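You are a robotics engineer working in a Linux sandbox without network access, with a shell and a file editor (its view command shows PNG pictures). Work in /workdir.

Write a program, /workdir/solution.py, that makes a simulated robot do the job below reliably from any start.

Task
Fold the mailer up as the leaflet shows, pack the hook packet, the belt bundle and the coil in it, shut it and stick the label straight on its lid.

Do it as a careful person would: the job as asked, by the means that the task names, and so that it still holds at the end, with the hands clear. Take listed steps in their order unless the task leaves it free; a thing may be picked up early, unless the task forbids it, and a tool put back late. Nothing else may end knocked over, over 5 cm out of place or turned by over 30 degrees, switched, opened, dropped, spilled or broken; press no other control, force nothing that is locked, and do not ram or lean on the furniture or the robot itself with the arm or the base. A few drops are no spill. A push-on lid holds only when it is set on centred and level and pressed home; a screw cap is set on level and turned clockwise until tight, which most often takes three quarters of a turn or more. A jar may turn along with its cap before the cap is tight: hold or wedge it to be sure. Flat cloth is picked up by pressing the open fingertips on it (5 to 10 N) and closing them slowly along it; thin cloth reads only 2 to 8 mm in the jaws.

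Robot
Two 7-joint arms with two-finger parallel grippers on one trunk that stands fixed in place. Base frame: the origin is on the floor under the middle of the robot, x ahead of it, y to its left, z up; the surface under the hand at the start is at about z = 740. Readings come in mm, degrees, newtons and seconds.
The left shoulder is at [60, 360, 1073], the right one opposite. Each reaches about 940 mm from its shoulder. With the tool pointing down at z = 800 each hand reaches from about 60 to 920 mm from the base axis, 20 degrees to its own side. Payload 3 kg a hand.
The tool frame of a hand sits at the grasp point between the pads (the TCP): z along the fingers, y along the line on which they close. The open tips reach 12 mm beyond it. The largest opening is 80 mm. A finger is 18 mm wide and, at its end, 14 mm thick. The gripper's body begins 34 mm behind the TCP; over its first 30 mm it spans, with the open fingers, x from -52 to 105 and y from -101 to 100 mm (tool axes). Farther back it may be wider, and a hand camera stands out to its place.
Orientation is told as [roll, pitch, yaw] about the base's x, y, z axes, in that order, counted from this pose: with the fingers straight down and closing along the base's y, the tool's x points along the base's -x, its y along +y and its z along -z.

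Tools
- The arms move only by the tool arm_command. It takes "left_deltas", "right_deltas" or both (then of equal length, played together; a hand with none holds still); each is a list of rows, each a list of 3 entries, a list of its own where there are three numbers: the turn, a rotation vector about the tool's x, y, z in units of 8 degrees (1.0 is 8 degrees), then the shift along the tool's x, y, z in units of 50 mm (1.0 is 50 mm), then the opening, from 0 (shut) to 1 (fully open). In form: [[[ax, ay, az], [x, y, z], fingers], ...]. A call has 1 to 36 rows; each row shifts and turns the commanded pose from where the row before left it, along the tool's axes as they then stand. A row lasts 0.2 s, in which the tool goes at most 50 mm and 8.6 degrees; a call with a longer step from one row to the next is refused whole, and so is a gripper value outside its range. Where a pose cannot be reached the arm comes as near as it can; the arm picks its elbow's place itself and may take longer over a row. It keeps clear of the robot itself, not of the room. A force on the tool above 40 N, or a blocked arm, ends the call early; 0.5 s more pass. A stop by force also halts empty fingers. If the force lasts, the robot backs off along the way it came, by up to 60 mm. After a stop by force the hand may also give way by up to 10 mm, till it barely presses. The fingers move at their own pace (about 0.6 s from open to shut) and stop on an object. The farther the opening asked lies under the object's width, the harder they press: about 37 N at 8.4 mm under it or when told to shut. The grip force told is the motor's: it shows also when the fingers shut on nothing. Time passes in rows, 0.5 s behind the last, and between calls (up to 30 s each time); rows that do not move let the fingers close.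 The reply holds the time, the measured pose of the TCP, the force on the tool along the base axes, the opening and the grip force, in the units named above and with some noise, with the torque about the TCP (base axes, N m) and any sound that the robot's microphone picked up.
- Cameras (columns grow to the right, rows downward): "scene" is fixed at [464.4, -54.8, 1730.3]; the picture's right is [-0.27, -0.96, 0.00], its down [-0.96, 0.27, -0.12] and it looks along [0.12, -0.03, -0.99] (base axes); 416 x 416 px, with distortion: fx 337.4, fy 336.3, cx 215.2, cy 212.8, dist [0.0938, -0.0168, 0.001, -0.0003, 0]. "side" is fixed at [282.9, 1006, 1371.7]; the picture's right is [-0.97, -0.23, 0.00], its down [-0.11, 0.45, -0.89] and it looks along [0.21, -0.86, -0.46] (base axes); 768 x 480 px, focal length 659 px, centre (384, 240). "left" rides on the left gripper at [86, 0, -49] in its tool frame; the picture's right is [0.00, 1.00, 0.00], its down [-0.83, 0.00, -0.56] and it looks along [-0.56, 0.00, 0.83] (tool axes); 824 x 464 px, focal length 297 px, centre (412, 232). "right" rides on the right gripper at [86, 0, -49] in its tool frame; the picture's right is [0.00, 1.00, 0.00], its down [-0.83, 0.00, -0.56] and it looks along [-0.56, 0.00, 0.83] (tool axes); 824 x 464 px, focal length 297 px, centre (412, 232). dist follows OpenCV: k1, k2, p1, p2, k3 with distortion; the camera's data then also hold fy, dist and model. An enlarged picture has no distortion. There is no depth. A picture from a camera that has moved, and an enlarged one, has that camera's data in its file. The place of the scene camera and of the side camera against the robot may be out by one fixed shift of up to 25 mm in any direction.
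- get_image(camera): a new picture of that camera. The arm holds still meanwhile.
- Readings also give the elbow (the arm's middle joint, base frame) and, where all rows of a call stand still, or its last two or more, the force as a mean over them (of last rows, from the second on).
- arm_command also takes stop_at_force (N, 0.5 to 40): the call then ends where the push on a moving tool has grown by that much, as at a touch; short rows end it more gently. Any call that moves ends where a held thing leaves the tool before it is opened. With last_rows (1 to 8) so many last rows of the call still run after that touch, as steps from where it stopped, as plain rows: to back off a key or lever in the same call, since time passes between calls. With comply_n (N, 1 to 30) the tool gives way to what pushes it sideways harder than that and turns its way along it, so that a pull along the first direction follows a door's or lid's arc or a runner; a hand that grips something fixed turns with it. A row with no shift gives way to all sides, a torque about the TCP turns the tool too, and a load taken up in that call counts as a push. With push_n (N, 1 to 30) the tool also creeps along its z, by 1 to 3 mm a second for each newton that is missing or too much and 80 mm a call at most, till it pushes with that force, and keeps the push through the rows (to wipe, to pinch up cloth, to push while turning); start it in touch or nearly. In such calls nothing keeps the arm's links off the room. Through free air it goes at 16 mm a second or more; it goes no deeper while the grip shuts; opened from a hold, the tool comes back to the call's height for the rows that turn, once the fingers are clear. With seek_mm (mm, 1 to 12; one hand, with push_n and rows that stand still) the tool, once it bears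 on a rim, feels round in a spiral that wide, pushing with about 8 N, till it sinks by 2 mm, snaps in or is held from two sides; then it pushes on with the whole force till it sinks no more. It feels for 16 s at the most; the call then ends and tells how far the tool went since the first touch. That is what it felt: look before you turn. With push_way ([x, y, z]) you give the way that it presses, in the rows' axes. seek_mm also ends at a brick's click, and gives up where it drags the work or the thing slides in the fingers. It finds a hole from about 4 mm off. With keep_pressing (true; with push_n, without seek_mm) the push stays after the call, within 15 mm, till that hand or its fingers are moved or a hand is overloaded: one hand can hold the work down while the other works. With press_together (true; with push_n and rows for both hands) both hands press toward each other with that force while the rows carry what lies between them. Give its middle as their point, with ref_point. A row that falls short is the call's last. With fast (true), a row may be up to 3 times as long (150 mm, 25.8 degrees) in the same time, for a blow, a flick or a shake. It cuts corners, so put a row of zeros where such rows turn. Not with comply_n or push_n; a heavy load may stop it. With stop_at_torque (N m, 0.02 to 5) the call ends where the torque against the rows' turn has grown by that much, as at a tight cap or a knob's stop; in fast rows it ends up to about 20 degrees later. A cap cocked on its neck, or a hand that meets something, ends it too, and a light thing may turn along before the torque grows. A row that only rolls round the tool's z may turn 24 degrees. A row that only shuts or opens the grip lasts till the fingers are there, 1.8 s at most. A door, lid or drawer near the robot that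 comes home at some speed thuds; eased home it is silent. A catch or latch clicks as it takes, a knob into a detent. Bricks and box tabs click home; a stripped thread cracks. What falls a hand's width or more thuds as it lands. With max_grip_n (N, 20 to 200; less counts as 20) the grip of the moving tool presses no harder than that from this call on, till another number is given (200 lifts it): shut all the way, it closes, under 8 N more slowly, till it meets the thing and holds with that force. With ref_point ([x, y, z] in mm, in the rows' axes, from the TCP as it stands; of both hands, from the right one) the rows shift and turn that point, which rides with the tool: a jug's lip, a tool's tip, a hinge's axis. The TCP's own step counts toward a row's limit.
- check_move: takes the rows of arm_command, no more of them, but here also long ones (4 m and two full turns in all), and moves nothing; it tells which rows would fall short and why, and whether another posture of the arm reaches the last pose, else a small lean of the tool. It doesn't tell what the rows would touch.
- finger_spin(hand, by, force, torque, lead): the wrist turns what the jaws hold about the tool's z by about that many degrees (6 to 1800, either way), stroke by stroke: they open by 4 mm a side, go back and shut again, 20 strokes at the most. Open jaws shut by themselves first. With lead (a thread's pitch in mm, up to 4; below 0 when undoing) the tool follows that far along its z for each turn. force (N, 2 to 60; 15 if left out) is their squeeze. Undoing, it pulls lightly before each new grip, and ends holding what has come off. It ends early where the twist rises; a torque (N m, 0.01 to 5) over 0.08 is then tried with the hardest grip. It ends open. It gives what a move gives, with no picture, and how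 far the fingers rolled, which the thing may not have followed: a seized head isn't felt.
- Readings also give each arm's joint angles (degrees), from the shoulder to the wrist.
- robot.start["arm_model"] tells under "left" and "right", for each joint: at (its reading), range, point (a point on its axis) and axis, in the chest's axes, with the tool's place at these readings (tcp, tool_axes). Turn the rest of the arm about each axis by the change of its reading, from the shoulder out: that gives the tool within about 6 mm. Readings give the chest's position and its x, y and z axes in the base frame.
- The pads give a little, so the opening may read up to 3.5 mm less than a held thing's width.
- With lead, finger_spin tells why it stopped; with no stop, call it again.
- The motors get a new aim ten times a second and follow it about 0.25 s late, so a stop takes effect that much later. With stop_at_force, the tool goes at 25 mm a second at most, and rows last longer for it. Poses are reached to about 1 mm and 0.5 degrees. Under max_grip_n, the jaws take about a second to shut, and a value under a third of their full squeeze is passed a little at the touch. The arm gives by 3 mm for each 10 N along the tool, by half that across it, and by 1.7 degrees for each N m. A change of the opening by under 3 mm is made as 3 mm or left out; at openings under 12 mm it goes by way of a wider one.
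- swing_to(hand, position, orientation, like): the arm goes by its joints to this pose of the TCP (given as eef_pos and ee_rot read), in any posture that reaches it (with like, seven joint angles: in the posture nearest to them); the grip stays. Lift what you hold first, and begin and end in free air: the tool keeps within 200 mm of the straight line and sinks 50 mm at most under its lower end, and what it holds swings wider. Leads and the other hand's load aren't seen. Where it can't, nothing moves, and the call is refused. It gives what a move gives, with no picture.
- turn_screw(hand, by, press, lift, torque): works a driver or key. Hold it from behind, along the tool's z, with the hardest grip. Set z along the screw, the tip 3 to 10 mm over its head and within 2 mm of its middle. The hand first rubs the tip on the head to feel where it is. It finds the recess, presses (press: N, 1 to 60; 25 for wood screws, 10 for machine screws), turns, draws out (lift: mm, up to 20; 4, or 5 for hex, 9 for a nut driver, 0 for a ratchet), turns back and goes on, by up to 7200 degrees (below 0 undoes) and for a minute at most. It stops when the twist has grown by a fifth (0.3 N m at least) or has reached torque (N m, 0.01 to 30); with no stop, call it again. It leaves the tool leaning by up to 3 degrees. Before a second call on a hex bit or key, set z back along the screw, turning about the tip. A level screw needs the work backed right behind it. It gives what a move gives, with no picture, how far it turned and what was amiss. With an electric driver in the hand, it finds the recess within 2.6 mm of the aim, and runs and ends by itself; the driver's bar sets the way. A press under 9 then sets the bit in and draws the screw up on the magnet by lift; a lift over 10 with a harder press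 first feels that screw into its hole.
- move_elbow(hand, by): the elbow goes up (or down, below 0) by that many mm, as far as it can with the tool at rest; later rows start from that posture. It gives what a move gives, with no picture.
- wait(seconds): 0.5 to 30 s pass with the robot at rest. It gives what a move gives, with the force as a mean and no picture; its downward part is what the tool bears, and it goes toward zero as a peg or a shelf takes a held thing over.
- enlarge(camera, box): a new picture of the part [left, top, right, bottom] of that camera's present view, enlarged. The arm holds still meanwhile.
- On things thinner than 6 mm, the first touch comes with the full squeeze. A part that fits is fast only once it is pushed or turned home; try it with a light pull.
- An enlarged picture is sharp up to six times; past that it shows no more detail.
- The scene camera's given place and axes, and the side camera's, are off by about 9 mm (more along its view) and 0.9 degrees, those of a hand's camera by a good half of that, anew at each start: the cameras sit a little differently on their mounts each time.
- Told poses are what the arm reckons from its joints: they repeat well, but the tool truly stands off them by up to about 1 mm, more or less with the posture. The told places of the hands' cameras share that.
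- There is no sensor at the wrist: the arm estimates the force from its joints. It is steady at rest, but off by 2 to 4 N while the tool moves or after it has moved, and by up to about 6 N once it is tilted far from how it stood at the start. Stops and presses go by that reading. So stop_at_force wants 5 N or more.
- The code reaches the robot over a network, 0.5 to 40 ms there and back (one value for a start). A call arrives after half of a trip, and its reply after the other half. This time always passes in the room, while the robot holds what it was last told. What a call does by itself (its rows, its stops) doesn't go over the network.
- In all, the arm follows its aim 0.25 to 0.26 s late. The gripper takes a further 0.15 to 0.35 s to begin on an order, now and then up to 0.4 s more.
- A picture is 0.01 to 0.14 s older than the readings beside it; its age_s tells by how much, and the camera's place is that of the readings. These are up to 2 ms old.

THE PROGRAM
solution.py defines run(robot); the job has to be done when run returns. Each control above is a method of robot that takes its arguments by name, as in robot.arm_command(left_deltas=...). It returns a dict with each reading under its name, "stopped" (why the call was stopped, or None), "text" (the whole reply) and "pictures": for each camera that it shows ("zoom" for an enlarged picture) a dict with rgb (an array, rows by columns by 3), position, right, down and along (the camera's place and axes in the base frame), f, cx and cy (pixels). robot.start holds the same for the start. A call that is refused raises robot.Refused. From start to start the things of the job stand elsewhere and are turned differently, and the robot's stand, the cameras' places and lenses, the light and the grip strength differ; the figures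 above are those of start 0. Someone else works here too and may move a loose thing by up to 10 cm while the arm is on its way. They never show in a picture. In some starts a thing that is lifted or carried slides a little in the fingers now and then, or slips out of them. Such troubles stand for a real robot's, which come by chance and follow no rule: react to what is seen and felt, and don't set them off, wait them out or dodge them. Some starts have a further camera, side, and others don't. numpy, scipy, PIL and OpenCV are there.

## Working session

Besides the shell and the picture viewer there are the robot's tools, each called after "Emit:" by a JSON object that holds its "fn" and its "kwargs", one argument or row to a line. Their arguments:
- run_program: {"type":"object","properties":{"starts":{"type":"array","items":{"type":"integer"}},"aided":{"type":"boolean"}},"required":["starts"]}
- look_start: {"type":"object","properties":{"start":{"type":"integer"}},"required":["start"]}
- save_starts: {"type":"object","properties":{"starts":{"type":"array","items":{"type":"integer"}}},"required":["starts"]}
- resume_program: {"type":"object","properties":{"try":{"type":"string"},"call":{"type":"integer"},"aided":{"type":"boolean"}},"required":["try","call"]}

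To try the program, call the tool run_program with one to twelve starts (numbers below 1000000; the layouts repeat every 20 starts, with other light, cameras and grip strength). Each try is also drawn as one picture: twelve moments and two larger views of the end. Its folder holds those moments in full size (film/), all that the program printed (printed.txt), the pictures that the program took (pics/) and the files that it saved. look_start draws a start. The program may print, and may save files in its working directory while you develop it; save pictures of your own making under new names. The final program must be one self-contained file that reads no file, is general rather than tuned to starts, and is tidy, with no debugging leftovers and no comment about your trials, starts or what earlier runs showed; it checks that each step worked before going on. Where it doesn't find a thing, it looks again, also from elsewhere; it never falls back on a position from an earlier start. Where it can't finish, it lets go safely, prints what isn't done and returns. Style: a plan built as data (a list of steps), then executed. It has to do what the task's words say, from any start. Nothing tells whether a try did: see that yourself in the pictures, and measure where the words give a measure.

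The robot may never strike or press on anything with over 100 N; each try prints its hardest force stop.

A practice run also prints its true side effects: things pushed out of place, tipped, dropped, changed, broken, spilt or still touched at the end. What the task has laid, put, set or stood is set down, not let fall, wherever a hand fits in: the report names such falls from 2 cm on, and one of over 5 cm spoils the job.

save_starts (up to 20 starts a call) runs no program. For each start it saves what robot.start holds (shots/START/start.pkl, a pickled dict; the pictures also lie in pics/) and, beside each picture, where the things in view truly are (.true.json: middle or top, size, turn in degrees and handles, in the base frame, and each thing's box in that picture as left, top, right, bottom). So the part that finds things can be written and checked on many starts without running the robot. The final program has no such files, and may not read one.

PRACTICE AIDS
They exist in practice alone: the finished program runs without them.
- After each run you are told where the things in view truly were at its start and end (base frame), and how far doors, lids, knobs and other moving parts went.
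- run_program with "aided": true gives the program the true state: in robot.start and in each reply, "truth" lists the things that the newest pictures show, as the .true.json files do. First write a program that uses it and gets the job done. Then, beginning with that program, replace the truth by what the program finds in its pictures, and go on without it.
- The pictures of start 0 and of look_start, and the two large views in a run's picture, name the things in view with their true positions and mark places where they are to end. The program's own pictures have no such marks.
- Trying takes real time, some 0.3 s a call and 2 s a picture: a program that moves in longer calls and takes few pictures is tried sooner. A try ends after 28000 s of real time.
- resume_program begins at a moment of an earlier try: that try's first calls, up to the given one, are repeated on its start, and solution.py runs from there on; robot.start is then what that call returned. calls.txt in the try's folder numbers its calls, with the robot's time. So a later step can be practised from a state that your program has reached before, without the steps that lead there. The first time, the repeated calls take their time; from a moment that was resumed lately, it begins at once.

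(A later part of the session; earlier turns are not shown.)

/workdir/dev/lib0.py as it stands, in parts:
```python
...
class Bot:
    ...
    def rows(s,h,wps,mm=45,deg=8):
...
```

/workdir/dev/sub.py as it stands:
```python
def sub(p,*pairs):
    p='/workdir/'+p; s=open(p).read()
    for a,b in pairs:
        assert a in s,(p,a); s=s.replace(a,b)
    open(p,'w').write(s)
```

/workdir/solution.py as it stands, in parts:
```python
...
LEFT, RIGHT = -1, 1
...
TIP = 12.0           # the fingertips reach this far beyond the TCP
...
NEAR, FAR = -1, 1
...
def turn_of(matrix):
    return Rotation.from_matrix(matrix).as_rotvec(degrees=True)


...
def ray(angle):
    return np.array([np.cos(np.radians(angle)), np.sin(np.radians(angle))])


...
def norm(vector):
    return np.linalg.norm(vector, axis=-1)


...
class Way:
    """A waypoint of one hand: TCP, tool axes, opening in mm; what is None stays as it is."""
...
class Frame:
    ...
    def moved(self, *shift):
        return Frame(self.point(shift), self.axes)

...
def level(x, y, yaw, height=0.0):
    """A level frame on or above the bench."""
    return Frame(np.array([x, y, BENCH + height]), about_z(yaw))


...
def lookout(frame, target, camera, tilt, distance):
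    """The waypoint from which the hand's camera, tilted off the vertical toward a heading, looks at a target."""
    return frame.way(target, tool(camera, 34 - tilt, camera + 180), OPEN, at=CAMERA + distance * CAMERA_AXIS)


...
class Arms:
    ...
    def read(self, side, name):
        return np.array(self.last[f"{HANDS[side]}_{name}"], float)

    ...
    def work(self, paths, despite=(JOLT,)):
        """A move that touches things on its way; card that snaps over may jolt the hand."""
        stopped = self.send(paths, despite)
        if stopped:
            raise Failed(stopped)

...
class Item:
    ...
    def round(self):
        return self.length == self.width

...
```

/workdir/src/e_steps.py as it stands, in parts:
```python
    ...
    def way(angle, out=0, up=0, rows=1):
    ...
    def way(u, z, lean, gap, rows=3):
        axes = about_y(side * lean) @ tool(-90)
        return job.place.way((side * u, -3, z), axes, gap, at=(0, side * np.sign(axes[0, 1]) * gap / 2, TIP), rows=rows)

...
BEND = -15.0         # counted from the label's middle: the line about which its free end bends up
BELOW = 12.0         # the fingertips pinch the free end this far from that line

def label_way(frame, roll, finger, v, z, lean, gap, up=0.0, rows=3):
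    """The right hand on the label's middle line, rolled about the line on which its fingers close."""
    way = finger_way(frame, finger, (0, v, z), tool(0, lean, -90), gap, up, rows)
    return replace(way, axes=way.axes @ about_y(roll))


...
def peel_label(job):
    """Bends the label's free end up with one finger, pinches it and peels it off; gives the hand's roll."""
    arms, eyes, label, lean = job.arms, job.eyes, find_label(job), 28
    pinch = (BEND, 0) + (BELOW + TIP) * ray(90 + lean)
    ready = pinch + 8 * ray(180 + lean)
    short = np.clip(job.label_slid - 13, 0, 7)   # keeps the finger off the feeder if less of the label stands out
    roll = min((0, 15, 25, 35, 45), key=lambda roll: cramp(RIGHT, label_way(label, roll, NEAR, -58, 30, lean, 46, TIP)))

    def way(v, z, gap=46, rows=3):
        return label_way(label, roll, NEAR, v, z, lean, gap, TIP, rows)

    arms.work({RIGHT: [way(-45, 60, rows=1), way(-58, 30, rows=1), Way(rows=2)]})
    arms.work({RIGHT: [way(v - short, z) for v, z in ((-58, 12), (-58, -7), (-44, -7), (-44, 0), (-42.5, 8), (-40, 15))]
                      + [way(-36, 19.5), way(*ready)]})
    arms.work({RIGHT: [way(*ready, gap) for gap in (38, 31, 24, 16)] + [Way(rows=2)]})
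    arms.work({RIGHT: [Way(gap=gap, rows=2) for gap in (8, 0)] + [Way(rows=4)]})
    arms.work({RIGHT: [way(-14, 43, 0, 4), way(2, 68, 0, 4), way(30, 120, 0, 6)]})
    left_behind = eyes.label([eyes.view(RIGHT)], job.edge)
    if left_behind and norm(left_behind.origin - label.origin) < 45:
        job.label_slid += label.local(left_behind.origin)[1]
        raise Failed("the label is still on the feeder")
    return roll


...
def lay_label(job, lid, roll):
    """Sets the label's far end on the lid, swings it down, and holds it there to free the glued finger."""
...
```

```bash
cd /workdir; n=$(ls runs|tail -1|cut -c1-3); for d in runs/${n}_*; do echo "== $d"; grep -h "CYCLE\|Error\|GAVE" $d/log.txt | cut -c7-120; done
```

```text
== runs/115_start140
A late 2 0.4 -0.8 (4,12,t0) (4,12,t0) (0,-0,t0)
B late 1 -1.4 0.1 (9,14,t0) (5,12,t0) (0,-0,t0)
A late 1 -1.0 -0.2 (4,11,t0) (4,11,t0) (0,-0,t0)
B late 1 1.3 0.4 (12,15,t0) (6,13,t0) (0,-0,t0)
A late 0 0.3 0.5 (5,12,t0) (8,12,t15) (8,14,t0) PEELED [1.0, 2.0, 39.0] roll 0
== runs/115_start141
B late 2 -1.3 -0.1 (9,14,t0) (8,12,t13) (4,1,t2)
== runs/115_start142
B late 2 -1.2 0.9 (9,15,t0) (5,12,t0) (0,-0,t0)
A late 2 -0.7 -0.4 (4,11,t0) (4,11,t0) (0,-0,t0)
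B late 0 0.6 1.0 (11,15,t0) (6,12,t0) (0,-0,t0)
A late 2 -1.2 -0.0 (4,10,t0) (4,11,t0) (0,-0,t0)
B late 1 -0.8 0.1 (9,14,t0) (5,12,t0) (0,-0,t0)
A late 2 1.2 1.0 (5,12,t0) (3,13,t19) (5,16,t11) PEELED [-0.0, 2.0, 33.0] roll 0
== runs/115_start143
B late 1 -1.0 -0.8 (10,15,t0) (6,12,t0) (0,-0,t0)
A late 2 -1.3 -0.2 (3,12,t18) (2,12,t18) (0,-0,t0)
B late 1 1.0 -0.9 (13,15,t0) (4,13,t20) (1,-0,t0)
A late 1 1.4 0.1 (6,11,t0) (6,11,t0) (1,-0,t0)
B late 1 0.9 -0.0 (7,17,t28) (4,13,t21) (7,16,t10) PEELED [-0.0, 2.0, 33.0] roll 0
== runs/115_start144
A late 0 -1.4 -0.3 (4,11,t0) (8,10,t13) (-19,11,t14)
== runs/115_start145
B late 1 0.1 -0.4 (11,15,t0) (5,12,t0) (0,-0,t0)
A late 2 -0.4 0.1 (4,12,t0) (4,11,t0) (0,-0,t0)
B late 0 0.1 0.1 (12,15,t0) (3,14,t21) (0,-0,t0)
A late 1 1.3 1.0 (5,12,t0) (3,13,t20) (6,17,t13) PEELED [0.0, 2.0, 32.0] roll 0
== runs/115_start147
A late 1 -1.3 -0.8 (4,11,t0) (8,10,t12) (-19,11,t13)
== runs/115_start149
A late 2 -0.0 -0.4 (4,12,t0) (4,12,t0) (0,-0,t0)
B late 2 0.7 -0.3 (6,18,t29) (4,15,t21) (0,-0,t0)
A late 2 1.0 -0.1 (4,11,t0) (5,12,t0) (0,-0,t0)
B late 2 -1.2 0.9 (10,14,t0) (5,12,t0) (0,-0,t0)
A late 0 -0.1 -0.7 (4,11,t0) (4,11,t0) (0,-0,t0)
B late 2 0.1 -0.9 (10,15,t0) (4,14,t20) (5,16,t8) PEELED [-15.0, 2.0, 30.0] roll 25
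== runs/115_start150
A late 0 -1.2 -0.4 (4,11,t0) (2,13,t18) (0,-0,t0)
B late 2 -1.4 -0.1 (9,14,t0) (3,13,t20) (0,-0,t0)
A late 0 0.2 0.1 (4,11,t0) (2,13,t19) (0,-0,t0)
B late 0 1.2 -0.1 (11,15,t0) (4,13,t20) (4,17,t14) PEELED [-0.0, 2.0, 30.0] roll 0
== runs/115_start154
B late 1 0.4 0.0 (13,15,t0) (6,12,t0) (1,-0,t0)
A late 1 -0.8 0.5 (4,11,t0) (19,-0,t0) (19,-0,t0)
== runs/115_start155
A late 0 -1.3 0.4 (4,11,t0) (3,13,t18) (0,-0,t0)
B late 0 0.4 -0.3 (11,15,t0) (6,12,t0) (1,1,t0)
A late 2 -0.1 0.5 (5,11,t0) (8,11,t13) (-19,12,t15)
== runs/115_start157
A late 1 -0.4 -0.8 (4,11,t0) (3,12,t18) (1,-0,t0)
B late 2 -1.3 0.9 (10,14,t0) (3,13,t20) (1,-0,t0)
A late 0 1.2 0.2 (5,11,t0) (36,1,t0) (36,1,t0)
```

```bash
cd /workdir && grep -h "^CYCLE A" runs/115_*/log.txt | wc -l; grep -h "^CYCLE B" runs/115_*/log.txt | wc -l; python3 - <<'E'
exec(open('/workdir/dev/sub.py').read())
sub('src/e_steps.py',
("BELOW = 12.0 ","BELOW = 13.0 "),
("""    pinch = (BEND, 0) + (BELOW + TIP) * ray(90 + lean)
    ready = pinch + 8 * ray(180 + lean)
""","""    pinch = (BEND, 0) + (BELOW + TIP) * ray(90 + lean)
"""),
("""        return label_way(label, roll, NEAR, v, z, lean, gap, TIP, rows)

    arms.work({RIGHT: [way(-45, 60""","""        return label_way(label, roll, NEAR, v, z, lean, gap, TIP, rows)

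    def bending(back, gap=46, rows=3):
        \"\"\"The finger so far short of the pinch; the nearer, the less it shoves the label along its liner.\"\"\"
        return way(*pinch + back * ray(180 + lean), gap, rows)

    arms.work({RIGHT: [way(-45, 60"""),
("""                      + [way(-36, 19.5), way(*ready)]})
    arms.work({RIGHT: [way(*ready, gap) for gap in (38, 31, 24, 16)] + [Way(rows=2)]})
""","""                      + [way(-36, 19.5), bending(8), bending(-2, rows=6)]})
    arms.work({RIGHT: [bending(-2, gap) for gap in (38, 31, 24, 18, 12)]
                      + [Way(rows=2), bending(6, 12, 5), Way(rows=2)]})
"""))
E
cat src/*.py > solution.py; python3 -m py_compile solution.py && diff runs/108_start154/solution.py solution.py; awk 'length>120' solution.py | wc -l; python3 -m pyflakes solution.py 2>/dev/null
python3 - <<'E'
import importlib.util,sys,numpy as np
spec=importlib.util.spec_from_file_location('S','/workdir/solution.py'); S=importlib.util.module_from_spec(spec); sys.modules['S']=S; spec.loader.exec_module(S)
from types import SimpleNamespace as N
class A(S.Arms):
    def __init__(s):
        w=S.lookout(S.level(560,-390,-90,75),(0,0,0),0,30,200); s.aim={1:(w.point,w.axes),-1:(w.point+500,w.axes)}; s.gap={1:80,-1:80}
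    def pose(s,side): return s.aim[side]
    def give(s,side): return np.array([0,0,3.5])
    def play(s,rows,**k):
        for side,poses in rows.items():
            for p,a,g in poses:
                assert np.linalg.norm(p-s.aim[side][0])<=50 and np.linalg.norm(S.turn_of(s.aim[side][1].T@a))<=8.6
                s.aim[side],s.gap[side]=(p,a),g
            print(len(poses),np.round(p,1),g)
job=N(arms=A(),eyes=N(label=lambda *a:None,view=lambda s:None),label_slid=0,edge=0)
S.find_label=lambda job:S.level(560,-390,-90,75)
r=S.peel_label(job); S.lay_label(job,S.level(450,-13,-90).moved(*S.LABEL_PLACE),r)
E
```

```text
22
19
1670c1670
< BELOW = 12.0         # the fingertips pinch the free end this far from that line
---
> BELOW = 13.0         # the fingertips pinch the free end this far from that line
1701d1700
<     ready = pinch + 8 * ray(180 + lean)
1707a1707,1710
>     def bending(back, gap=46, rows=3):
>         """The finger so far short of the pinch; the nearer, the less it shoves the label along its liner."""
>         return way(*pinch + back * ray(180 + lean), gap, rows)
> 
1710,1711c1713,1715
<                       + [way(-36, 19.5), way(*ready)]})
<     arms.work({RIGHT: [way(*ready, gap) for gap in (38, 31, 24, 16)] + [Way(rows=2)]})
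---
>                       + [way(-36, 19.5), bending(8), bending(-2, rows=6)]})
>     arms.work({RIGHT: [bending(-2, gap) for gap in (38, 31, 24, 18, 12)]
>                       + [Way(rows=2), bending(6, 12, 5), Way(rows=2)]})
1732c1736
<         return label_way(lid, roll, FAR, BEND + 25, z, -6, gap, rows=rows)
---
>         return label_way(lid, roll, FAR, BEND + 8, z, -6, gap, rows=rows)
1736,1740c1740,1743
<     lower = arms.bear_down(RIGHT, 3.5).point[2] - way(-4, -6).point[2]
<     arms.send({RIGHT: [way(-4, -6, lower, gap, 2) for gap in (0, 8, 16, 24)] + [Way(rows=2)]})
<     arms.work({RIGHT: [holding(-4, 24, 6)]})
<     arms.work({RIGHT: [holding(-4, gap, 2) for gap in range(28, 68, 4)]})
<     arms.travel({RIGHT: [holding(45, 64, 1)]})
---
>     arms.send({RIGHT: [arms.bear_down(RIGHT, 3.5), Way(rows=2), Way(gap=8, rows=2), Way(gap=16, rows=4)]})
>     arms.work({RIGHT: [holding(-4, 16, 6)]})
>     arms.work({RIGHT: [holding(-4, gap, 2) for gap in range(20, 56, 4)]})
>     arms.travel({RIGHT: [holding(45, 52, 1)]})
0
11 [ 522.3 -390.   856.1] 46
30 [ 555.3 -390.   849.1] 46
24 [ 533.3 -390.   837.4] 12
8 [ 533.3 -390.   837.4] 0
14 [ 590.  -390.   935.3] 0
36 [437.  -33.  839.4] 0
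6 [439.8 -33.  833. ] 0
9 [439.8 -33.  836.5] 16
6 [437.8 -33.  821.1] 16
18 [419.9 -33.  823. ] 52
3 [419.9 -33.  872. ] 52
```

Emit:
{"fn": "run_program", "kwargs": {
  "starts": [164,165,166,167,168,169,170,171,172,173,174,175]
}}

```text
start 164: the program ran to its end; ended at 934 s after 369 calls; force stops 1, the hardest at 40 N; side effects: none; picture: runs/116_start164/film.png
truly, at the start (base frame, mm): mailer middle [508.0, -65.0, 741.0], turned -109.0 degrees; hook packet middle [455.0, 245.0, 748.0], turned -6.0 degrees; mailer inside top [512.0, -67.0, 743.0], turned -109.0 degrees; belt bundle middle [404.0, 168.0, 748.0], turned -133.0 degrees; coil middle [605.0, 316.0, 748.0], turned 142.0 degrees; label middle [683.0, -401.0, 815.0], turned -91.0 degrees; mailer left inner wall middle [576.0, 137.0, 741.0], turned to 0.0 degrees (shut 90.0, open 0.0); mailer left wall top middle [564.0, 101.0, 741.0], turned to 0.0 degrees (shut 90.0, open 0.0); mailer right outer wall middle [464.0, -196.0, 741.0], turned to -0.0 degrees (shut 90.0, open 0.0); mailer right wall top middle [452.0, -232.0, 741.0], turned to 0.0 degrees (shut 90.0, open 0.0); mailer right back ear middle [551.0, -211.0, 741.0], turned to 0.0 degrees (shut 90.0, open 0.0); mailer right inner wall middle [440.0, -268.0, 741.0], turned to 0.0 degrees (shut 90.0, open 0.0); mailer left outer wall middle [552.0, 65.0, 741.0], turned to -0.0 degrees (shut 90.0, open 0.0); mailer right front ear middle [386.0, -155.0, 741.0], turned to -0.0 degrees (shut 90.0, open 0.0); mailer left front ear middle [465.0, 80.0, 741.0], turned to -0.0 degrees (shut 90.0, open 0.0); mailer back wall middle [592.0, -94.0, 741.0], turned to -0.0 degrees (shut 90.0, open 0.0)
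truly, at the end (base frame, mm): mailer middle [454.0, -11.0, 741.0], turned -93.0 degrees; hook packet middle [455.0, -15.0, 751.0], turned -1.0 degrees; mailer inside top [458.0, -11.0, 743.0], turned -93.0 degrees; belt bundle middle [455.0, -69.0, 751.0], turned -89.0 degrees; coil middle [457.0, 39.0, 751.0], turned -175.0 degrees; label middle [454.0, -32.0, 810.0], turned -93.0 degrees; mailer lid middle [454.0, -11.0, 808.0], turned to 91.4 degrees (shut 90.0, open 0.0); mailer right wall top middle [449.0, -111.0, 811.0], turned to 82.5 degrees (shut 90.0, open 0.0); mailer left wall top middle [458.0, 89.0, 811.0], turned to 84.6 degrees (shut 90.0, open 0.0); mailer right lid wing middle [451.0, -102.0, 783.0], turned to 92.7 degrees (shut 90.0, open 0.0); mailer back wall middle [507.0, -14.0, 776.0], turned to 91.0 degrees (shut 90.0, open 0.0); mailer tuck flap middle [402.0, -9.0, 775.0], turned to 88.3 degrees (shut 90.0, open 0.0); mailer front wall middle [399.0, -9.0, 776.0], turned to 89.3 degrees (shut 90.0, open 0.0); mailer right inner wall middle [449.0, -107.0, 777.0], turned to 96.9 degrees (shut 90.0, open 0.0); mailer right outer wall middle [449.0, -115.0, 776.0], turned to 89.6 degrees (shut 90.0, open 0.0); mailer right front ear middle [419.0, -110.0, 775.0], turned to 89.5 degrees (shut 90.0, open 0.0)
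truly, parts that move: mailer left inner wall turns from 90 (shut) to 0 (open) degrees: 0 at the start, 0 to 104.6 on the way, 94.8 at the end; mailer left wall top turns from 90 (shut) to 0 (open) degrees: 0 at the start, 0 to 99.1 on the way, 84.6 at the end; mailer right outer wall turns from 90 (shut) to 0 (open) degrees: -0 at the start, -3.4 to 90.3 on the way, 89.6 at the end; mailer right wall top turns from 90 (shut) to 0 (open) degrees: 0 at the start, -0.6 to 99.3 on the way, 82.5 at the end; mailer right back ear turns from 90 (shut) to 0 (open) degrees: 0 at the start, -62.4 to 148.4 on the way, 89.5 at the end; mailer right inner wall turns from 90 (shut) to 0 (open) degrees: 0 at the start, 0 to 109.3 on the way, 96.9 at the end; mailer left outer wall turns from 90 (shut) to 0 (open) degrees: -0 at the start, -0.6 to 90.3 on the way, 89.6 at the end; mailer right front ear turns from 90 (shut) to 0 (open) degrees: -0 at the start, -0 to 160.7 on the way, 89.5 at the end
The mailer is folded, packed, shut and labelled.

start 165: the program ran to its end; ended at 833 s after 294 calls; force stops 0; side effects: none; picture: runs/116_start165/film.png
truly, at the start (base frame, mm): mailer middle [474.0, -111.0, 741.0], turned -86.0 degrees; hook packet middle [418.0, 236.0, 748.0], turned -163.0 degrees; mailer inside top [478.0, -110.0, 743.0], turned -86.0 degrees; belt bundle middle [636.0, 129.0, 748.0], turned 68.0 degrees; coil middle [380.0, 138.0, 748.0], turned -50.0 degrees; label middle [549.0, -457.0, 815.0], turned -66.0 degrees; mailer left inner wall middle [459.0, 102.0, 741.0], turned to 0.0 degrees (shut 90.0, open 0.0); mailer left wall top middle [461.0, 65.0, 741.0], turned to 0.0 degrees (shut 90.0, open 0.0); mailer left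 outer wall middle [464.0, 27.0, 741.0], turned to -0.0 degrees (shut 90.0, open 0.0); mailer left back ear middle [552.0, 19.0, 741.0], turned to 0.0 degrees (shut 90.0, open 0.0); mailer left lid wing middle [640.0, 19.0, 741.0], turned to 0.0 degrees (shut 90.0, open 0.0); mailer right wall top middle [487.0, -286.0, 741.0], turned to 0.0 degrees (shut 90.0, open 0.0); mailer right outer wall middle [484.0, -248.0, 741.0], turned to -0.0 degrees (shut 90.0, open 0.0); mailer right front ear middle [396.0, -241.0, 741.0], turned to -0.0 degrees (shut 90.0, open 0.0); mailer right inner wall middle [490.0, -323.0, 741.0], turned to 0.0 degrees (shut 90.0, open 0.0); mailer left front ear middle [378.0, 6.0, 741.0], turned to -0.0 degrees (shut 90.0, open 0.0)
truly, at the end (base frame, mm): mailer middle [545.0, 15.0, 741.0], turned -84.0 degrees; hook packet middle [421.0, 360.0, 748.0], turned -163.0 degrees; mailer inside top [549.0, 15.0, 743.0], turned -84.0 degrees; belt bundle middle [640.0, 360.0, 748.0], turned 68.0 degrees; coil middle [531.0, 360.0, 748.0], turned -50.0 degrees; label middle [549.0, -457.0, 815.0], turned -66.0 degrees; mailer right front ear middle [474.0, -117.0, 756.0], turned to -0.0 degrees (shut 90.0, open 0.0); mailer left inner wall middle [525.0, 227.0, 742.0], turned to -0.1 degrees (shut 90.0, open 0.0); mailer right inner wall middle [566.0, -197.0, 742.0], turned to 0.0 degrees (shut 90.0, open 0.0); mailer right wall top middle [562.0, -160.0, 742.0], turned to 0.0 degrees (shut 90.0, open 0.0); mailer right outer wall middle [559.0, -123.0, 742.0], turned to 0.1 degrees (shut 90.0, open 0.0); mailer left wall top middle [529.0, 190.0, 742.0], turned to -0.1 degrees (shut 90.0, open 0.0); mailer left outer wall middle [532.0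, 152.0, 742.0], turned to 0.1 degrees (shut 90.0, open 0.0); mailer left front ear middle [450.0, 130.0, 756.0], turned to -0.0 degrees (shut 90.0, open 0.0); mailer right back ear middle [644.0, -100.0, 742.0], turned to 0.8 degrees (shut 90.0, open 0.0); mailer left back ear middle [620.0, 146.0, 742.0], turned to 0.1 degrees (shut 90.0, open 0.0)
truly, parts that move: mailer left inner wall turns from 90 (shut) to 0 (open) degrees: 0 at the start, -0.1 to 0 on the way, -0.1 at the end; mailer left wall top turns from 90 (shut) to 0 (open) degrees: 0 at the start, -0.1 to 0.1 on the way, -0.1 at the end; mailer left outer wall turns from 90 (shut) to 0 (open) degrees: -0 at the start, -0.3 to 0.1 on the way, 0.1 at the end; mailer left back ear turns from 90 (shut) to 0 (open) degrees: 0 at the start, 0 to 0.1 on the way, 0.1 at the end; mailer left lid wing turns from 90 (shut) to 0 (open) degrees: 0 at the start, -0.1 to 0.8 on the way, 0.1 at the end; mailer right wall top turns from 90 (shut) to 0 (open) degrees: 0 at the start, 0 to 0.2 on the way, 0 at the end; mailer right outer wall turns from 90 (shut) to 0 (open) degrees: -0 at the start, -0.9 to 1.1 on the way, 0.1 at the end; mailer right front ear turns from 90 (shut) to 0 (open) degrees: -0 at the start, -0 to -0 on the way, -0 at the end
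Trouble at 'fold the front wall up': stopped in row 21 (right hand): the held thing left the tool; the commanded pose is now the measured one
Trouble at 'fold the front wall up': stopped in row 5 (right hand): the held thing left the tool; the commanded pose is now the measured one
Trouble at 'fold the front wall up': stopped in row 24 (right hand): the held thing left the tool; the commanded pose is now the measured one
Trouble at 'fold the front wall up': there is no card in the fingers
Trouble at 'fold the front wall up': stopped in row 18 (right hand): the held thing left the tool; the commanded pose is now the measured one
Trouble at 'fold the front wall up': stopped in row 18 (right hand): the held thing left the tool; the commanded pose is now the measured one
Trouble at 'fold the front wall up': stopped in row 19 (right hand): the held thing left the tool; the commanded pose is now the measured one
Trouble at 'fold the front wall up': there is no card in the fingers
Trouble at 'fold the front wall up': stopped in row 18 (right hand): the held thing left the tool; the commanded pose is now the measured one
Trouble at 'fold the front wall up': there is no card in the fingers
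Trouble at 'fold the front wall up': stopped in row 19 (right hand): the held thing left the tool; the commanded pose is now the measured one
Trouble at 'fold the front wall up': stopped in row 18 (right hand): the held thing left the tool; the commanded pose is now the measured one
Trouble at 'fold the front wall up': stopped in row 8 (right hand): the held thing left the tool; the commanded pose is now the measured one
Trouble at 'fold the front wall up': stopped in row 19 (right hand): the held thing left the tool; the commanded pose is now the measured one
Gave up (the check does not hold). Not done: fold the front wall up; fold the back wall up; fold the left ears in; fold the right ears in; roll and lock the right wall; roll and lock the left wall; pack the belt bundle; keep the side walls free; pack the coil; keep the side walls free; pack the hook packet; keep the side walls free; fold the left wing in; fold the right wing in; fold the tuck flap; shut the lid; stick the label on.

start 166: the program ran to its end; ended at 983 s after 388 calls; force stops 0; side effects: none; picture: runs/116_start166/film.png
truly, at the start (base frame, mm): mailer middle [482.0, -63.0, 741.0], turned -152.0 degrees; hook packet middle [523.0, 195.0, 748.0], turned -39.0 degrees; mailer inside top [484.0, -66.0, 743.0], turned -152.0 degrees; belt bundle middle [402.0, 309.0, 748.0], turned -65.0 degrees; coil middle [346.0, 213.0, 748.0], turned 23.0 degrees; label middle [484.0, -450.0, 815.0], turned -63.0 degrees; mailer lid middle [563.0, -218.0, 741.0], turned to -0.0 degrees (shut 90.0, open 0.0); mailer right lid wing middle [459.0, -272.0, 741.0], turned to 0.0 degrees (shut 90.0, open 0.0); mailer tuck flap middle [602.0, -292.0, 741.0], turned to -0.0 degrees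 (shut 90.0, open 0.0); label feeder middle [518.0, -433.0, 777.0], turned -63.0 degrees; mailer back wall middle [523.0, -141.0, 741.0], turned to -0.0 degrees (shut 90.0, open 0.0); mailer right back ear middle [413.0, -197.0, 741.0], turned to 0.0 degrees (shut 90.0, open 0.0); mailer left lid wing middle [667.0, -163.0, 741.0], turned to 0.0 degrees (shut 90.0, open 0.0); mailer left back ear middle [632.0, -82.0, 741.0], turned to 0.0 degrees (shut 90.0, open 0.0); mailer right outer wall middle [359.0, -127.0, 741.0], turned to -0.0 degrees (shut 90.0, open 0.0); mailer right wall top middle [326.0, -144.0, 741.0], turned to -0.0 degrees (shut 90.0, open 0.0)
truly, at the end (base frame, mm): mailer middle [453.0, -12.0, 741.0], turned -92.0 degrees; hook packet middle [456.0, -15.0, 751.0], turned -2.0 degrees; mailer inside top [457.0, -12.0, 743.0], turned -92.0 degrees; belt bundle middle [454.0, -68.0, 751.0], turned -21.0 degrees; coil middle [459.0, 41.0, 751.0], turned 66.0 degrees; label middle [453.0, -32.0, 810.0], turned -92.0 degrees; mailer lid middle [453.0, -12.0, 808.0], turned to 91.5 degrees (shut 90.0, open 0.0); mailer right wall top middle [449.0, -112.0, 811.0], turned to 83.3 degrees (shut 90.0, open 0.0); mailer left wall top middle [457.0, 88.0, 811.0], turned to 85.2 degrees (shut 90.0, open 0.0); mailer right lid wing middle [451.0, -103.0, 783.0], turned to 94.0 degrees (shut 90.0, open 0.0); mailer back wall middle [506.0, -14.0, 776.0], turned to 91.0 degrees (shut 90.0, open 0.0); mailer front wall middle [399.0, -10.0, 776.0], turned to 89.3 degrees (shut 90.0, open 0.0); mailer tuck flap middle [402.0, -10.0, 775.0], turned to 88.1 degrees (shut 90.0, open 0.0); mailer right inner wall middle [449.0, -109.0, 777.0], turned to 96.1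 degrees (shut 90.0, open 0.0); mailer right outer wall middle [449.0, -116.0, 776.0], turned to 89.6 degrees (shut 90.0, open 0.0); mailer right front ear middle [419.0, -111.0, 775.0], turned to 89.5 degrees (shut 90.0, open 0.0)
truly, parts that move: mailer lid turns from 90 (shut) to 0 (open) degrees: -0 at the start, -40.9 to 91.5 on the way, 91.5 at the end; mailer right lid wing turns from 90 (shut) to 0 (open) degrees: 0 at the start, 0 to 159.9 on the way, 94 at the end; mailer tuck flap turns from 90 (shut) to 0 (open) degrees: -0 at the start, -1.2 to 127.4 on the way, 88.1 at the end; mailer back wall turns from 90 (shut) to 0 (open) degrees: -0 at the start, -0.8 to 91.4 on the way, 91 at the end; mailer right back ear turns from 90 (shut) to 0 (open) degrees: 0 at the start, -65.1 to 149.1 on the way, 89.5 at the end; mailer left lid wing turns from 90 (shut) to 0 (open) degrees: 0 at the start, -1.1 to 159.7 on the way, 93.8 at the end; mailer left back ear turns from 90 (shut) to 0 (open) degrees: 0 at the start, -65.1 to 147.9 on the way, 89.5 at the end; mailer right outer wall turns from 90 (shut) to 0 (open) degrees: -0 at the start, -4.8 to 90.4 on the way, 89.6 at the end
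Trouble at 'move the loose things aside': stopped in row 5 (left hand): the held thing left the tool; the commanded pose is now the measured one
The mailer is folded, packed, shut and labelled.

start 167: the program ran to its end; ended at 989 s after 381 calls; force stops 1, the hardest at 40 N; side effects: none; picture: runs/116_start167/film.png
truly, at the start (base frame, mm): mailer middle [653.0, -45.0, 741.0], turned 113.0 degrees; hook packet middle [442.0, 185.0, 748.0], turned -47.0 degrees; mailer inside top [650.0, -47.0, 743.0], turned 113.0 degrees; belt bundle middle [582.0, 383.0, 748.0], turned 8.0 degrees; coil middle [428.0, 304.0, 748.0], turned -32.0 degrees; label middle [710.0, -361.0, 815.0], turned -85.0 degrees; mailer left lid wing middle [537.0, -222.0, 741.0], turned to 0.0 degrees (shut 90.0, open 0.0); mailer left back ear middle [621.0, -193.0, 741.0], turned to 0.0 degrees (shut 90.0, open 0.0); mailer lid middle [492.0, -113.0, 741.0], turned to -0.0 degrees (shut 90.0, open 0.0); mailer back wall middle [572.0, -80.0, 741.0], turned to -0.0 degrees (shut 90.0, open 0.0); mailer tuck flap middle [415.0, -145.0, 741.0], turned to -0.0 degrees (shut 90.0, open 0.0); mailer left outer wall middle [707.0, -173.0, 741.0], turned to -0.0 degrees (shut 90.0, open 0.0); mailer left wall top middle [721.0, -208.0, 741.0], turned to 0.0 degrees (shut 90.0, open 0.0); mailer left inner wall middle [736.0, -242.0, 741.0], turned to 0.0 degrees (shut 90.0, open 0.0); label feeder middle [748.0, -357.0, 777.0], turned -85.0 degrees; mailer right lid wing middle [446.0, -5.0, 741.0], turned to 0.0 degrees (shut 90.0, open 0.0)
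truly, at the end (base frame, mm): mailer middle [456.0, -13.0, 741.0], turned -92.0 degrees; hook packet middle [456.0, -17.0, 751.0], turned -1.0 degrees; mailer inside top [460.0, -14.0, 743.0], turned -92.0 degrees; belt bundle middle [453.0, -69.0, 751.0], turned 52.0 degrees; coil middle [459.0, 37.0, 751.0], turned 9.0 degrees; label middle [455.0, -34.0, 810.0], turned -92.0 degrees; mailer lid middle [456.0, -14.0, 808.0], turned to 91.5 degrees (shut 90.0, open 0.0); mailer right wall top middle [452.0, -114.0, 811.0], turned to 84.3 degrees (shut 90.0, open 0.0); mailer left wall top middle [460.0, 87.0, 811.0], turned to 87.6 degrees (shut 90.0, open 0.0); mailer right lid wing middle [454.0, -106.0, 783.0], turned to 89.8 degrees (shut 90.0, open 0.0); mailer back wall middle [509.0, -16.0, 776.0], turned to 91.0 degrees (shut 90.0, open 0.0); mailer front wall middle [402.0, -11.0, 776.0], turned to 89.3 degrees (shut 90.0, open 0.0); mailer tuck flap middle [405.0, -11.0, 775.0], turned to 88.1 degrees (shut 90.0, open 0.0); mailer right inner wall middle [452.0, -110.0, 777.0], turned to 95.1 degrees (shut 90.0, open 0.0); mailer right outer wall middle [452.0, -117.0, 776.0], turned to 89.6 degrees (shut 90.0, open 0.0); mailer right front ear middle [421.0, -112.0, 775.0], turned to 89.5 degrees (shut 90.0, open 0.0)
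truly, parts that move: mailer left lid wing turns from 90 (shut) to 0 (open) degrees: 0 at the start, -1.8 to 164.8 on the way, 94 at the end; mailer left back ear turns from 90 (shut) to 0 (open) degrees: 0 at the start, -65.6 to 151.6 on the way, 89.5 at the end; mailer lid turns from 90 (shut) to 0 (open) degrees: -0 at the start, -41.1 to 91.5 on the way, 91.5 at the end; mailer back wall turns from 90 (shut) to 0 (open) degrees: -0 at the start, -0.3 to 91.2 on the way, 91 at the end; mailer tuck flap turns from 90 (shut) to 0 (open) degrees: -0 at the start, -0 to 131.4 on the way, 88.1 at the end; mailer left outer wall turns from 90 (shut) to 0 (open) degrees: -0 at the start, -0.9 to 90.4 on the way, 89.6 at the end; mailer left wall top turns from 90 (shut) to 0 (open) degrees: 0 at the start, 0 to 99.1 on the way, 87.6 at the end; mailer left inner wall turns from 90 (shut) to 0 (open) degrees: 0 at the start, -0.1 to 102.6 on the way, 91.8 at the end
The mailer is folded, packed, shut and labelled.

start 168: the program ran to its end; ended at 998 s after 381 calls; force stops 0; side effects: none; picture: runs/116_start168/film.png
truly, at the start (base frame, mm): mailer middle [526.0, -182.0, 741.0], turned 89.0 degrees; hook packet middle [310.0, 327.0, 748.0], turned -56.0 degrees; mailer inside top [522.0, -182.0, 743.0], turned 89.0 degrees; belt bundle middle [483.0, 300.0, 748.0], turned 152.0 degrees; coil middle [404.0, 148.0, 748.0], turned 119.0 degrees; label middle [393.0, -500.0, 815.0], turned -114.0 degrees; mailer left outer wall middle [523.0, -320.0, 741.0], turned to -0.0 degrees (shut 90.0, open 0.0); mailer left back ear middle [436.0, -304.0, 741.0], turned to 0.0 degrees (shut 90.0, open 0.0); mailer left wall top middle [522.0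, -358.0, 741.0], turned to 0.0 degrees (shut 90.0, open 0.0); mailer left inner wall middle [521.0, -395.0, 741.0], turned to 0.0 degrees (shut 90.0, open 0.0); mailer left front ear middle [610.0, -308.0, 741.0], turned to -0.0 degrees (shut 90.0, open 0.0); mailer right inner wall middle [531.0, 31.0, 741.0], turned to 0.0 degrees (shut 90.0, open 0.0); mailer back wall middle [437.0, -180.0, 741.0], turned to -0.0 degrees (shut 90.0, open 0.0); mailer left lid wing middle [348.0, -296.0, 741.0], turned to 0.0 degrees (shut 90.0, open 0.0); mailer right wall top middle [530.0, -7.0, 741.0], turned to 0.0 degrees (shut 90.0, open 0.0); label feeder middle [427.0, -516.0, 777.0], turned -114.0 degrees
truly, at the end (base frame, mm): mailer middle [451.0, -13.0, 741.0], turned -93.0 degrees; hook packet middle [452.0, -16.0, 751.0], turned -3.0 degrees; mailer inside top [455.0, -14.0, 743.0], turned -93.0 degrees; belt bundle middle [449.0, -71.0, 751.0], turned -165.0 degrees; coil middle [453.0, 39.0, 751.0], turned 163.0 degrees; label middle [452.0, -33.0, 810.0], turned -93.0 degrees; mailer lid middle [451.0, -13.0, 808.0], turned to 91.4 degrees (shut 90.0, open 0.0); mailer right wall top middle [446.0, -114.0, 811.0], turned to 82.6 degrees (shut 90.0, open 0.0); mailer left wall top middle [456.0, 87.0, 811.0], turned to 86.7 degrees (shut 90.0, open 0.0); mailer right lid wing middle [448.0, -103.0, 783.0], turned to 94.5 degrees (shut 90.0, open 0.0); mailer back wall middle [504.0, -16.0, 776.0], turned to 91.0 degrees (shut 90.0, open 0.0); mailer tuck flap middle [400.0, -11.0, 775.0], turned to 88.2 degrees (shut 90.0, open 0.0); mailer front wall middle [397.0, -11.0, 776.0], turned to 89.3 degrees (shut 90.0, open 0.0); mailer right inner wall middle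 [446.0, -110.0, 777.0], turned to 96.8 degrees (shut 90.0, open 0.0); mailer right outer wall middle [446.0, -117.0, 776.0], turned to 89.6 degrees (shut 90.0, open 0.0); mailer right back ear middle [476.0, -115.0, 774.0], turned to 89.5 degrees (shut 90.0, open 0.0)
truly, parts that move: mailer left outer wall turns from 90 (shut) to 0 (open) degrees: -0 at the start, -0.8 to 90.4 on the way, 89.6 at the end; mailer left back ear turns from 90 (shut) to 0 (open) degrees: 0 at the start, -64.6 to 150 on the way, 89.5 at the end; mailer left wall top turns from 90 (shut) to 0 (open) degrees: 0 at the start, 0 to 99.1 on the way, 86.7 at the end; mailer left inner wall turns from 90 (shut) to 0 (open) degrees: 0 at the start, 0 to 110.2 on the way, 92.7 at the end; mailer left front ear turns from 90 (shut) to 0 (open) degrees: -0 at the start, -0 to 162.9 on the way, 89.5 at the end; mailer right inner wall turns from 90 (shut) to 0 (open) degrees: 0 at the start, 0 to 106.7 on the way, 96.8 at the end; mailer back wall turns from 90 (shut) to 0 (open) degrees: -0 at the start, -0.4 to 92.6 on the way, 91 at the end; mailer left lid wing turns from 90 (shut) to 0 (open) degrees: 0 at the start, -1.5 to 158.5 on the way, 93 at the end
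The mailer is folded, packed, shut and labelled.

start 169: the program ran to its end; ended at 969 s after 384 calls; force stops 0; side effects: none; picture: runs/116_start169/film.png
truly, at the start (base frame, mm): mailer middle [485.0, 62.0, 741.0], turned -72.0 degrees; hook packet middle [373.0, 372.0, 748.0], turned -75.0 degrees; mailer inside top [489.0, 63.0, 743.0], turned -72.0 degrees; belt bundle middle [370.0, 476.0, 748.0], turned 135.0 degrees; coil middle [577.0, 380.0, 748.0], turned -95.0 degrees; label middle [460.0, -316.0, 815.0], turned -93.0 degrees; mailer right outer wall middle [528.0, -69.0, 741.0], turned to -0.0 degrees (shut 90.0, open 0.0); mailer right front ear middle [441.0, -83.0, 741.0], turned to -0.0 degrees (shut 90.0, open 0.0); mailer right wall top middle [540.0, -105.0, 741.0], turned to 0.0 degrees (shut 90.0, open 0.0); mailer right inner wall middle [552.0, -140.0, 741.0], turned to 0.0 degrees (shut 90.0, open 0.0); mailer front wall middle [401.0, 34.0, 741.0], turned to 0.0 degrees (shut 90.0, open 0.0); mailer right back ear middle [607.0, -28.0, 741.0], turned to 0.0 degrees (shut 90.0, open 0.0); mailer back wall middle [569.0, 90.0, 741.0], turned to -0.0 degrees (shut 90.0, open 0.0); mailer left inner wall middle [417.0, 264.0, 741.0], turned to 0.0 degrees (shut 90.0, open 0.0); mailer left lid wing middle [614.0, 229.0, 741.0], turned to 0.0 degrees (shut 90.0, open 0.0); mailer right lid wing middle [688.0, 6.0, 741.0], turned to 0.0 degrees (shut 90.0, open 0.0)
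truly, at the end (base frame, mm): mailer middle [462.0, -14.0, 741.0], turned -90.0 degrees; hook packet middle [462.0, -16.0, 751.0], turned 0.0 degrees; mailer inside top [466.0, -14.0, 743.0], turned -90.0 degrees; belt bundle middle [463.0, -68.0, 751.0], turned -180.0 degrees; coil middle [462.0, 37.0, 751.0], turned -51.0 degrees; label middle [462.0, -36.0, 810.0], turned -90.0 degrees; mailer lid middle [463.0, -14.0, 808.0], turned to 91.5 degrees (shut 90.0, open 0.0); mailer right wall top middle [462.0, -114.0, 811.0], turned to 81.4 degrees (shut 90.0, open 0.0); mailer left wall top middle [463.0, 86.0, 811.0], turned to 85.3 degrees (shut 90.0, open 0.0); mailer right lid wing middle [464.0, -105.0, 783.0], turned to 92.2 degrees (shut 90.0, open 0.0); mailer back wall middle [516.0, -14.0, 776.0], turned to 91.0 degrees (shut 90.0, open 0.0); mailer front wall middle [408.0, -14.0, 776.0], turned to 89.4 degrees (shut 90.0, open 0.0); mailer tuck flap middle [411.0, -14.0, 775.0], turned to 88.1 degrees (shut 90.0, open 0.0); mailer right inner wall middle [462.0, -110.0, 778.0], turned to 97.9 degrees (shut 90.0, open 0.0); mailer right outer wall middle [462.0, -117.0, 776.0], turned to 89.7 degrees (shut 90.0, open 0.0); mailer right front ear middle [431.0, -114.0, 775.0], turned to 89.5 degrees (shut 90.0, open 0.0)
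truly, parts that move: mailer right outer wall turns from 90 (shut) to 0 (open) degrees: -0 at the start, -4.9 to 90.4 on the way, 89.7 at the end; mailer right front ear turns from 90 (shut) to 0 (open) degrees: -0 at the start, -0 to 160.1 on the way, 89.5 at the end; mailer right wall top turns from 90 (shut) to 0 (open) degrees: 0 at the start, -0.6 to 99 on the way, 81.4 at the end; mailer right inner wall turns from 90 (shut) to 0 (open) degrees: 0 at the start, 0 to 109.4 on the way, 97.9 at the end; mailer front wall turns from 90 (shut) to 0 (open) degrees: 0 at the start, 0 to 125.7 on the way, 89.4 at the end; mailer right back ear turns from 90 (shut) to 0 (open) degrees: 0 at the start, -60 to 149.8 on the way, 89.5 at the end; mailer back wall turns from 90 (shut) to 0 (open) degrees: -0 at the start, -0.4 to 91.1 on the way, 91 at the end; mailer left inner wall turns from 90 (shut) to 0 (open) degrees: 0 at the start, 0 to 107.1 on the way, 94.1 at the end
The mailer is folded, packed, shut and labelled.

start 170: the program ran to its end; ended at 285 s after 152 calls; force stops 0; side effects: none; picture: runs/116_start170/film.png
truly, at the start (base frame, mm): mailer middle [541.0, -161.0, 741.0], turned 5.0 degrees; hook packet middle [505.0, 267.0, 748.0], turned -61.0 degrees; mailer inside top [541.0, -157.0, 743.0], turned 5.0 degrees; belt bundle middle [293.0, 121.0, 748.0], turned 52.0 degrees; coil middle [406.0, 184.0, 748.0], turned 161.0 degrees; label middle [561.0, -390.0, 815.0], turned -116.0 degrees; mailer tuck flap middle [517.0, 97.0, 741.0], turned to -0.0 degrees (shut 90.0, open 0.0); label feeder middle [595.0, -407.0, 777.0], turned -116.0 degrees; mailer front wall middle [549.0, -249.0, 741.0], turned to 0.0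 degrees (shut 90.0, open 0.0); mailer lid middle [525.0, 14.0, 741.0], turned to -0.0 degrees (shut 90.0, open 0.0); mailer right lid wing middle [642.0, 24.0, 741.0], turned to 0.0 degrees (shut 90.0, open 0.0); mailer left front ear middle [426.0, -259.0, 741.0], turned to -0.0 degrees (shut 90.0, open 0.0); mailer right front ear middle [673.0, -236.0, 741.0], turned to -0.0 degrees (shut 90.0, open 0.0); mailer left lid wing middle [408.0, 3.0, 741.0], turned to 0.0 degrees (shut 90.0, open 0.0); mailer left outer wall middle [404.0, -174.0, 741.0], turned to -0.0 degrees (shut 90.0, open 0.0); mailer right outer wall middle [679.0, -148.0, 741.0], turned to -0.0 degrees (shut 90.0, open 0.0)
truly, at the end (base frame, mm): mailer middle [541.0, -161.0, 741.0], turned 5.0 degrees; hook packet middle [505.0, 267.0, 748.0], turned -61.0 degrees; mailer inside top [541.0, -157.0, 743.0], turned 5.0 degrees; belt bundle middle [293.0, 121.0, 748.0], turned 52.0 degrees; coil middle [406.0, 184.0, 748.0], turned 161.0 degrees; label middle [561.0, -390.0, 815.0], turned -116.0 degrees; label feeder middle [595.0, -407.0, 777.0], turned -116.0 degrees; mailer tuck flap middle [517.0, 97.0, 741.0], turned to -0.0 degrees (shut 90.0, open 0.0); mailer lid middle [525.0, 14.0, 741.0], turned to -0.0 degrees (shut 90.0, open 0.0); mailer front wall middle [549.0, -249.0, 741.0], turned to 0.0 degrees (shut 90.0, open 0.0); mailer right lid wing middle [642.0, 24.0, 741.0], turned to 0.0 degrees (shut 90.0, open 0.0); mailer left front ear middle [426.0, -259.0, 741.0], turned to -0.0 degrees (shut 90.0, open 0.0); mailer left lid wing middle [408.0, 3.0, 741.0], turned to 0.0 degrees (shut 90.0, open 0.0); mailer back wall middle [533.0, -73.0, 741.0], turned to -0.0 degrees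 (shut 90.0, open 0.0); mailer right front ear middle [673.0, -236.0, 741.0], turned to -0.0 degrees (shut 90.0, open 0.0); mailer right back ear middle [657.0, -63.0, 741.0], turned to 0.0 degrees (shut 90.0, open 0.0)
truly, parts that move: mailer tuck flap turns from 90 (shut) to 0 (open) degrees: -0 at the start, -0 to -0 on the way, -0 at the end; mailer front wall turns from 90 (shut) to 0 (open) degrees: 0 at the start, 0 to 0 on the way, 0 at the end; mailer lid turns from 90 (shut) to 0 (open) degrees: -0 at the start, -0 to -0 on the way, -0 at the end; mailer right lid wing turns from 90 (shut) to 0 (open) degrees: 0 at the start, 0 to 0 on the way, 0 at the end; mailer left front ear turns from 90 (shut) to 0 (open) degrees: -0 at the start, -0 to -0 on the way, -0 at the end; mailer right front ear turns from 90 (shut) to 0 (open) degrees: -0 at the start, -0 to -0 on the way, -0 at the end; mailer left lid wing turns from 90 (shut) to 0 (open) degrees: 0 at the start, 0 to 0 on the way, 0 at the end; mailer left outer wall turns from 90 (shut) to 0 (open) degrees: -0 at the start, -0 to -0 on the way, -0 at the end
Trouble at 'move the loose things aside': the hook packet does not stay where it is seen
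Trouble at 'move the loose things aside': the hook packet does not stay where it is seen
Trouble at 'move the loose things aside': the hook packet does not stay where it is seen
Trouble at 'move the loose things aside': the hook packet does not stay where it is seen
Trouble at 'move the loose things aside': the hook packet does not stay where it is seen
Gave up (the check does not hold). Not done: move the loose things aside; slide the blank to the bench's edge; fold the front wall up; fold the back wall up; fold the left ears in; fold the right ears in; roll and lock the right wall; roll and lock the left wall; pack the belt bundle; keep the side walls free; pack the coil; keep the side walls free; pack the hook packet; keep the side walls free; fold the left wing in; fold the right wing in; fold the tuck flap; shut the lid; stick the label on.

start 171: the program ran to its end; ended at 999 s after 395 calls; force stops 0; side effects: none; picture: runs/116_start171/film.png
truly, at the start (base frame, mm): mailer middle [454.0, 48.0, 741.0], turned -94.0 degrees; hook packet middle [637.0, 293.0, 748.0], turned -105.0 degrees; mailer inside top [458.0, 48.0, 743.0], turned -94.0 degrees; belt bundle middle [368.0, 273.0, 748.0], turned -110.0 degrees; coil middle [513.0, 370.0, 748.0], turned -172.0 degrees; label middle [586.0, -205.0, 815.0], turned -79.0 degrees; mailer right outer wall middle [445.0, -90.0, 741.0], turned to -0.0 degrees (shut 90.0, open 0.0); mailer right back ear middle [533.0, -81.0, 741.0], turned to 0.0 degrees (shut 90.0, open 0.0); mailer right wall top middle [442.0, -127.0, 741.0], turned to 0.0 degrees (shut 90.0, open 0.0); mailer right inner wall middle [440.0, -164.0, 741.0], turned to 0.0 degrees (shut 90.0, open 0.0);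 mailer back wall middle [543.0, 42.0, 741.0], turned to -0.0 degrees (shut 90.0, open 0.0); mailer right front ear middle [359.0, -69.0, 741.0], turned to -0.0 degrees (shut 90.0, open 0.0); mailer left inner wall middle [469.0, 261.0, 741.0], turned to 0.0 degrees (shut 90.0, open 0.0); mailer right lid wing middle [621.0, -81.0, 741.0], turned to 0.0 degrees (shut 90.0, open 0.0); label feeder middle [623.0, -198.0, 777.0], turned -79.0 degrees; mailer left wall top middle [467.0, 224.0, 741.0], turned to 0.0 degrees (shut 90.0, open 0.0)
truly, at the end (base frame, mm): mailer middle [455.0, 48.0, 741.0], turned -91.0 degrees; hook packet middle [459.0, 44.0, 751.0], turned -1.0 degrees; mailer inside top [459.0, 48.0, 743.0], turned -91.0 degrees; belt bundle middle [455.0, -9.0, 751.0], turned -4.0 degrees; coil middle [458.0, 100.0, 751.0], turned -127.0 degrees; label middle [456.0, 26.0, 810.0], turned -91.0 degrees; mailer lid middle [455.0, 48.0, 808.0], turned to 91.5 degrees (shut 90.0, open 0.0); mailer right wall top middle [453.0, -53.0, 811.0], turned to 82.6 degrees (shut 90.0, open 0.0); mailer left wall top middle [456.0, 148.0, 811.0], turned to 85.0 degrees (shut 90.0, open 0.0); mailer back wall middle [508.0, 47.0, 776.0], turned to 91.0 degrees (shut 90.0, open 0.0); mailer right lid wing middle [455.0, -42.0, 783.0], turned to 94.4 degrees (shut 90.0, open 0.0); mailer front wall middle [401.0, 48.0, 776.0], turned to 89.3 degrees (shut 90.0, open 0.0); mailer tuck flap middle [404.0, 48.0, 775.0], turned to 88.1 degrees (shut 90.0, open 0.0); mailer right inner wall middle [453.0, -49.0, 777.0], turned to 96.8 degrees (shut 90.0, open 0.0); mailer right outer wall middle [453.0, -56.0, 776.0], turned to 89.6 degrees (shut 90.0, open 0.0); mailer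 left lid wing middle [458.0, 138.0, 783.0], turned to 94.6 degrees (shut 90.0, open 0.0)
truly, parts that move: mailer right outer wall turns from 90 (shut) to 0 (open) degrees: -0 at the start, -4.4 to 90.3 on the way, 89.6 at the end; mailer right back ear turns from 90 (shut) to 0 (open) degrees: 0 at the start, -64.7 to 147.3 on the way, 89.5 at the end; mailer right wall top turns from 90 (shut) to 0 (open) degrees: 0 at the start, -0.6 to 99.1 on the way, 82.6 at the end; mailer right inner wall turns from 90 (shut) to 0 (open) degrees: 0 at the start, 0 to 108.8 on the way, 96.8 at the end; mailer back wall turns from 90 (shut) to 0 (open) degrees: -0 at the start, -0.7 to 92.6 on the way, 91 at the end; mailer right front ear turns from 90 (shut) to 0 (open) degrees: -0 at the start, -0 to 163.4 on the way, 89.5 at the end; mailer left inner wall turns from 90 (shut) to 0 (open) degrees: 0 at the start, 0 to 109.4 on the way, 94.4 at the end; mailer right lid wing turns from 90 (shut) to 0 (open) degrees: 0 at the start, -1.3 to 160.5 on the way, 94.4 at the end
Trouble at 'move the loose things aside': stopped in row 6 (left hand): the held thing left the tool; the commanded pose is now the measured one
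The mailer is folded, packed, shut and labelled.

start 172: the program ran to its end; ended at 929 s after 364 calls; force stops 0; side effects: none; picture: runs/116_start172/film.png
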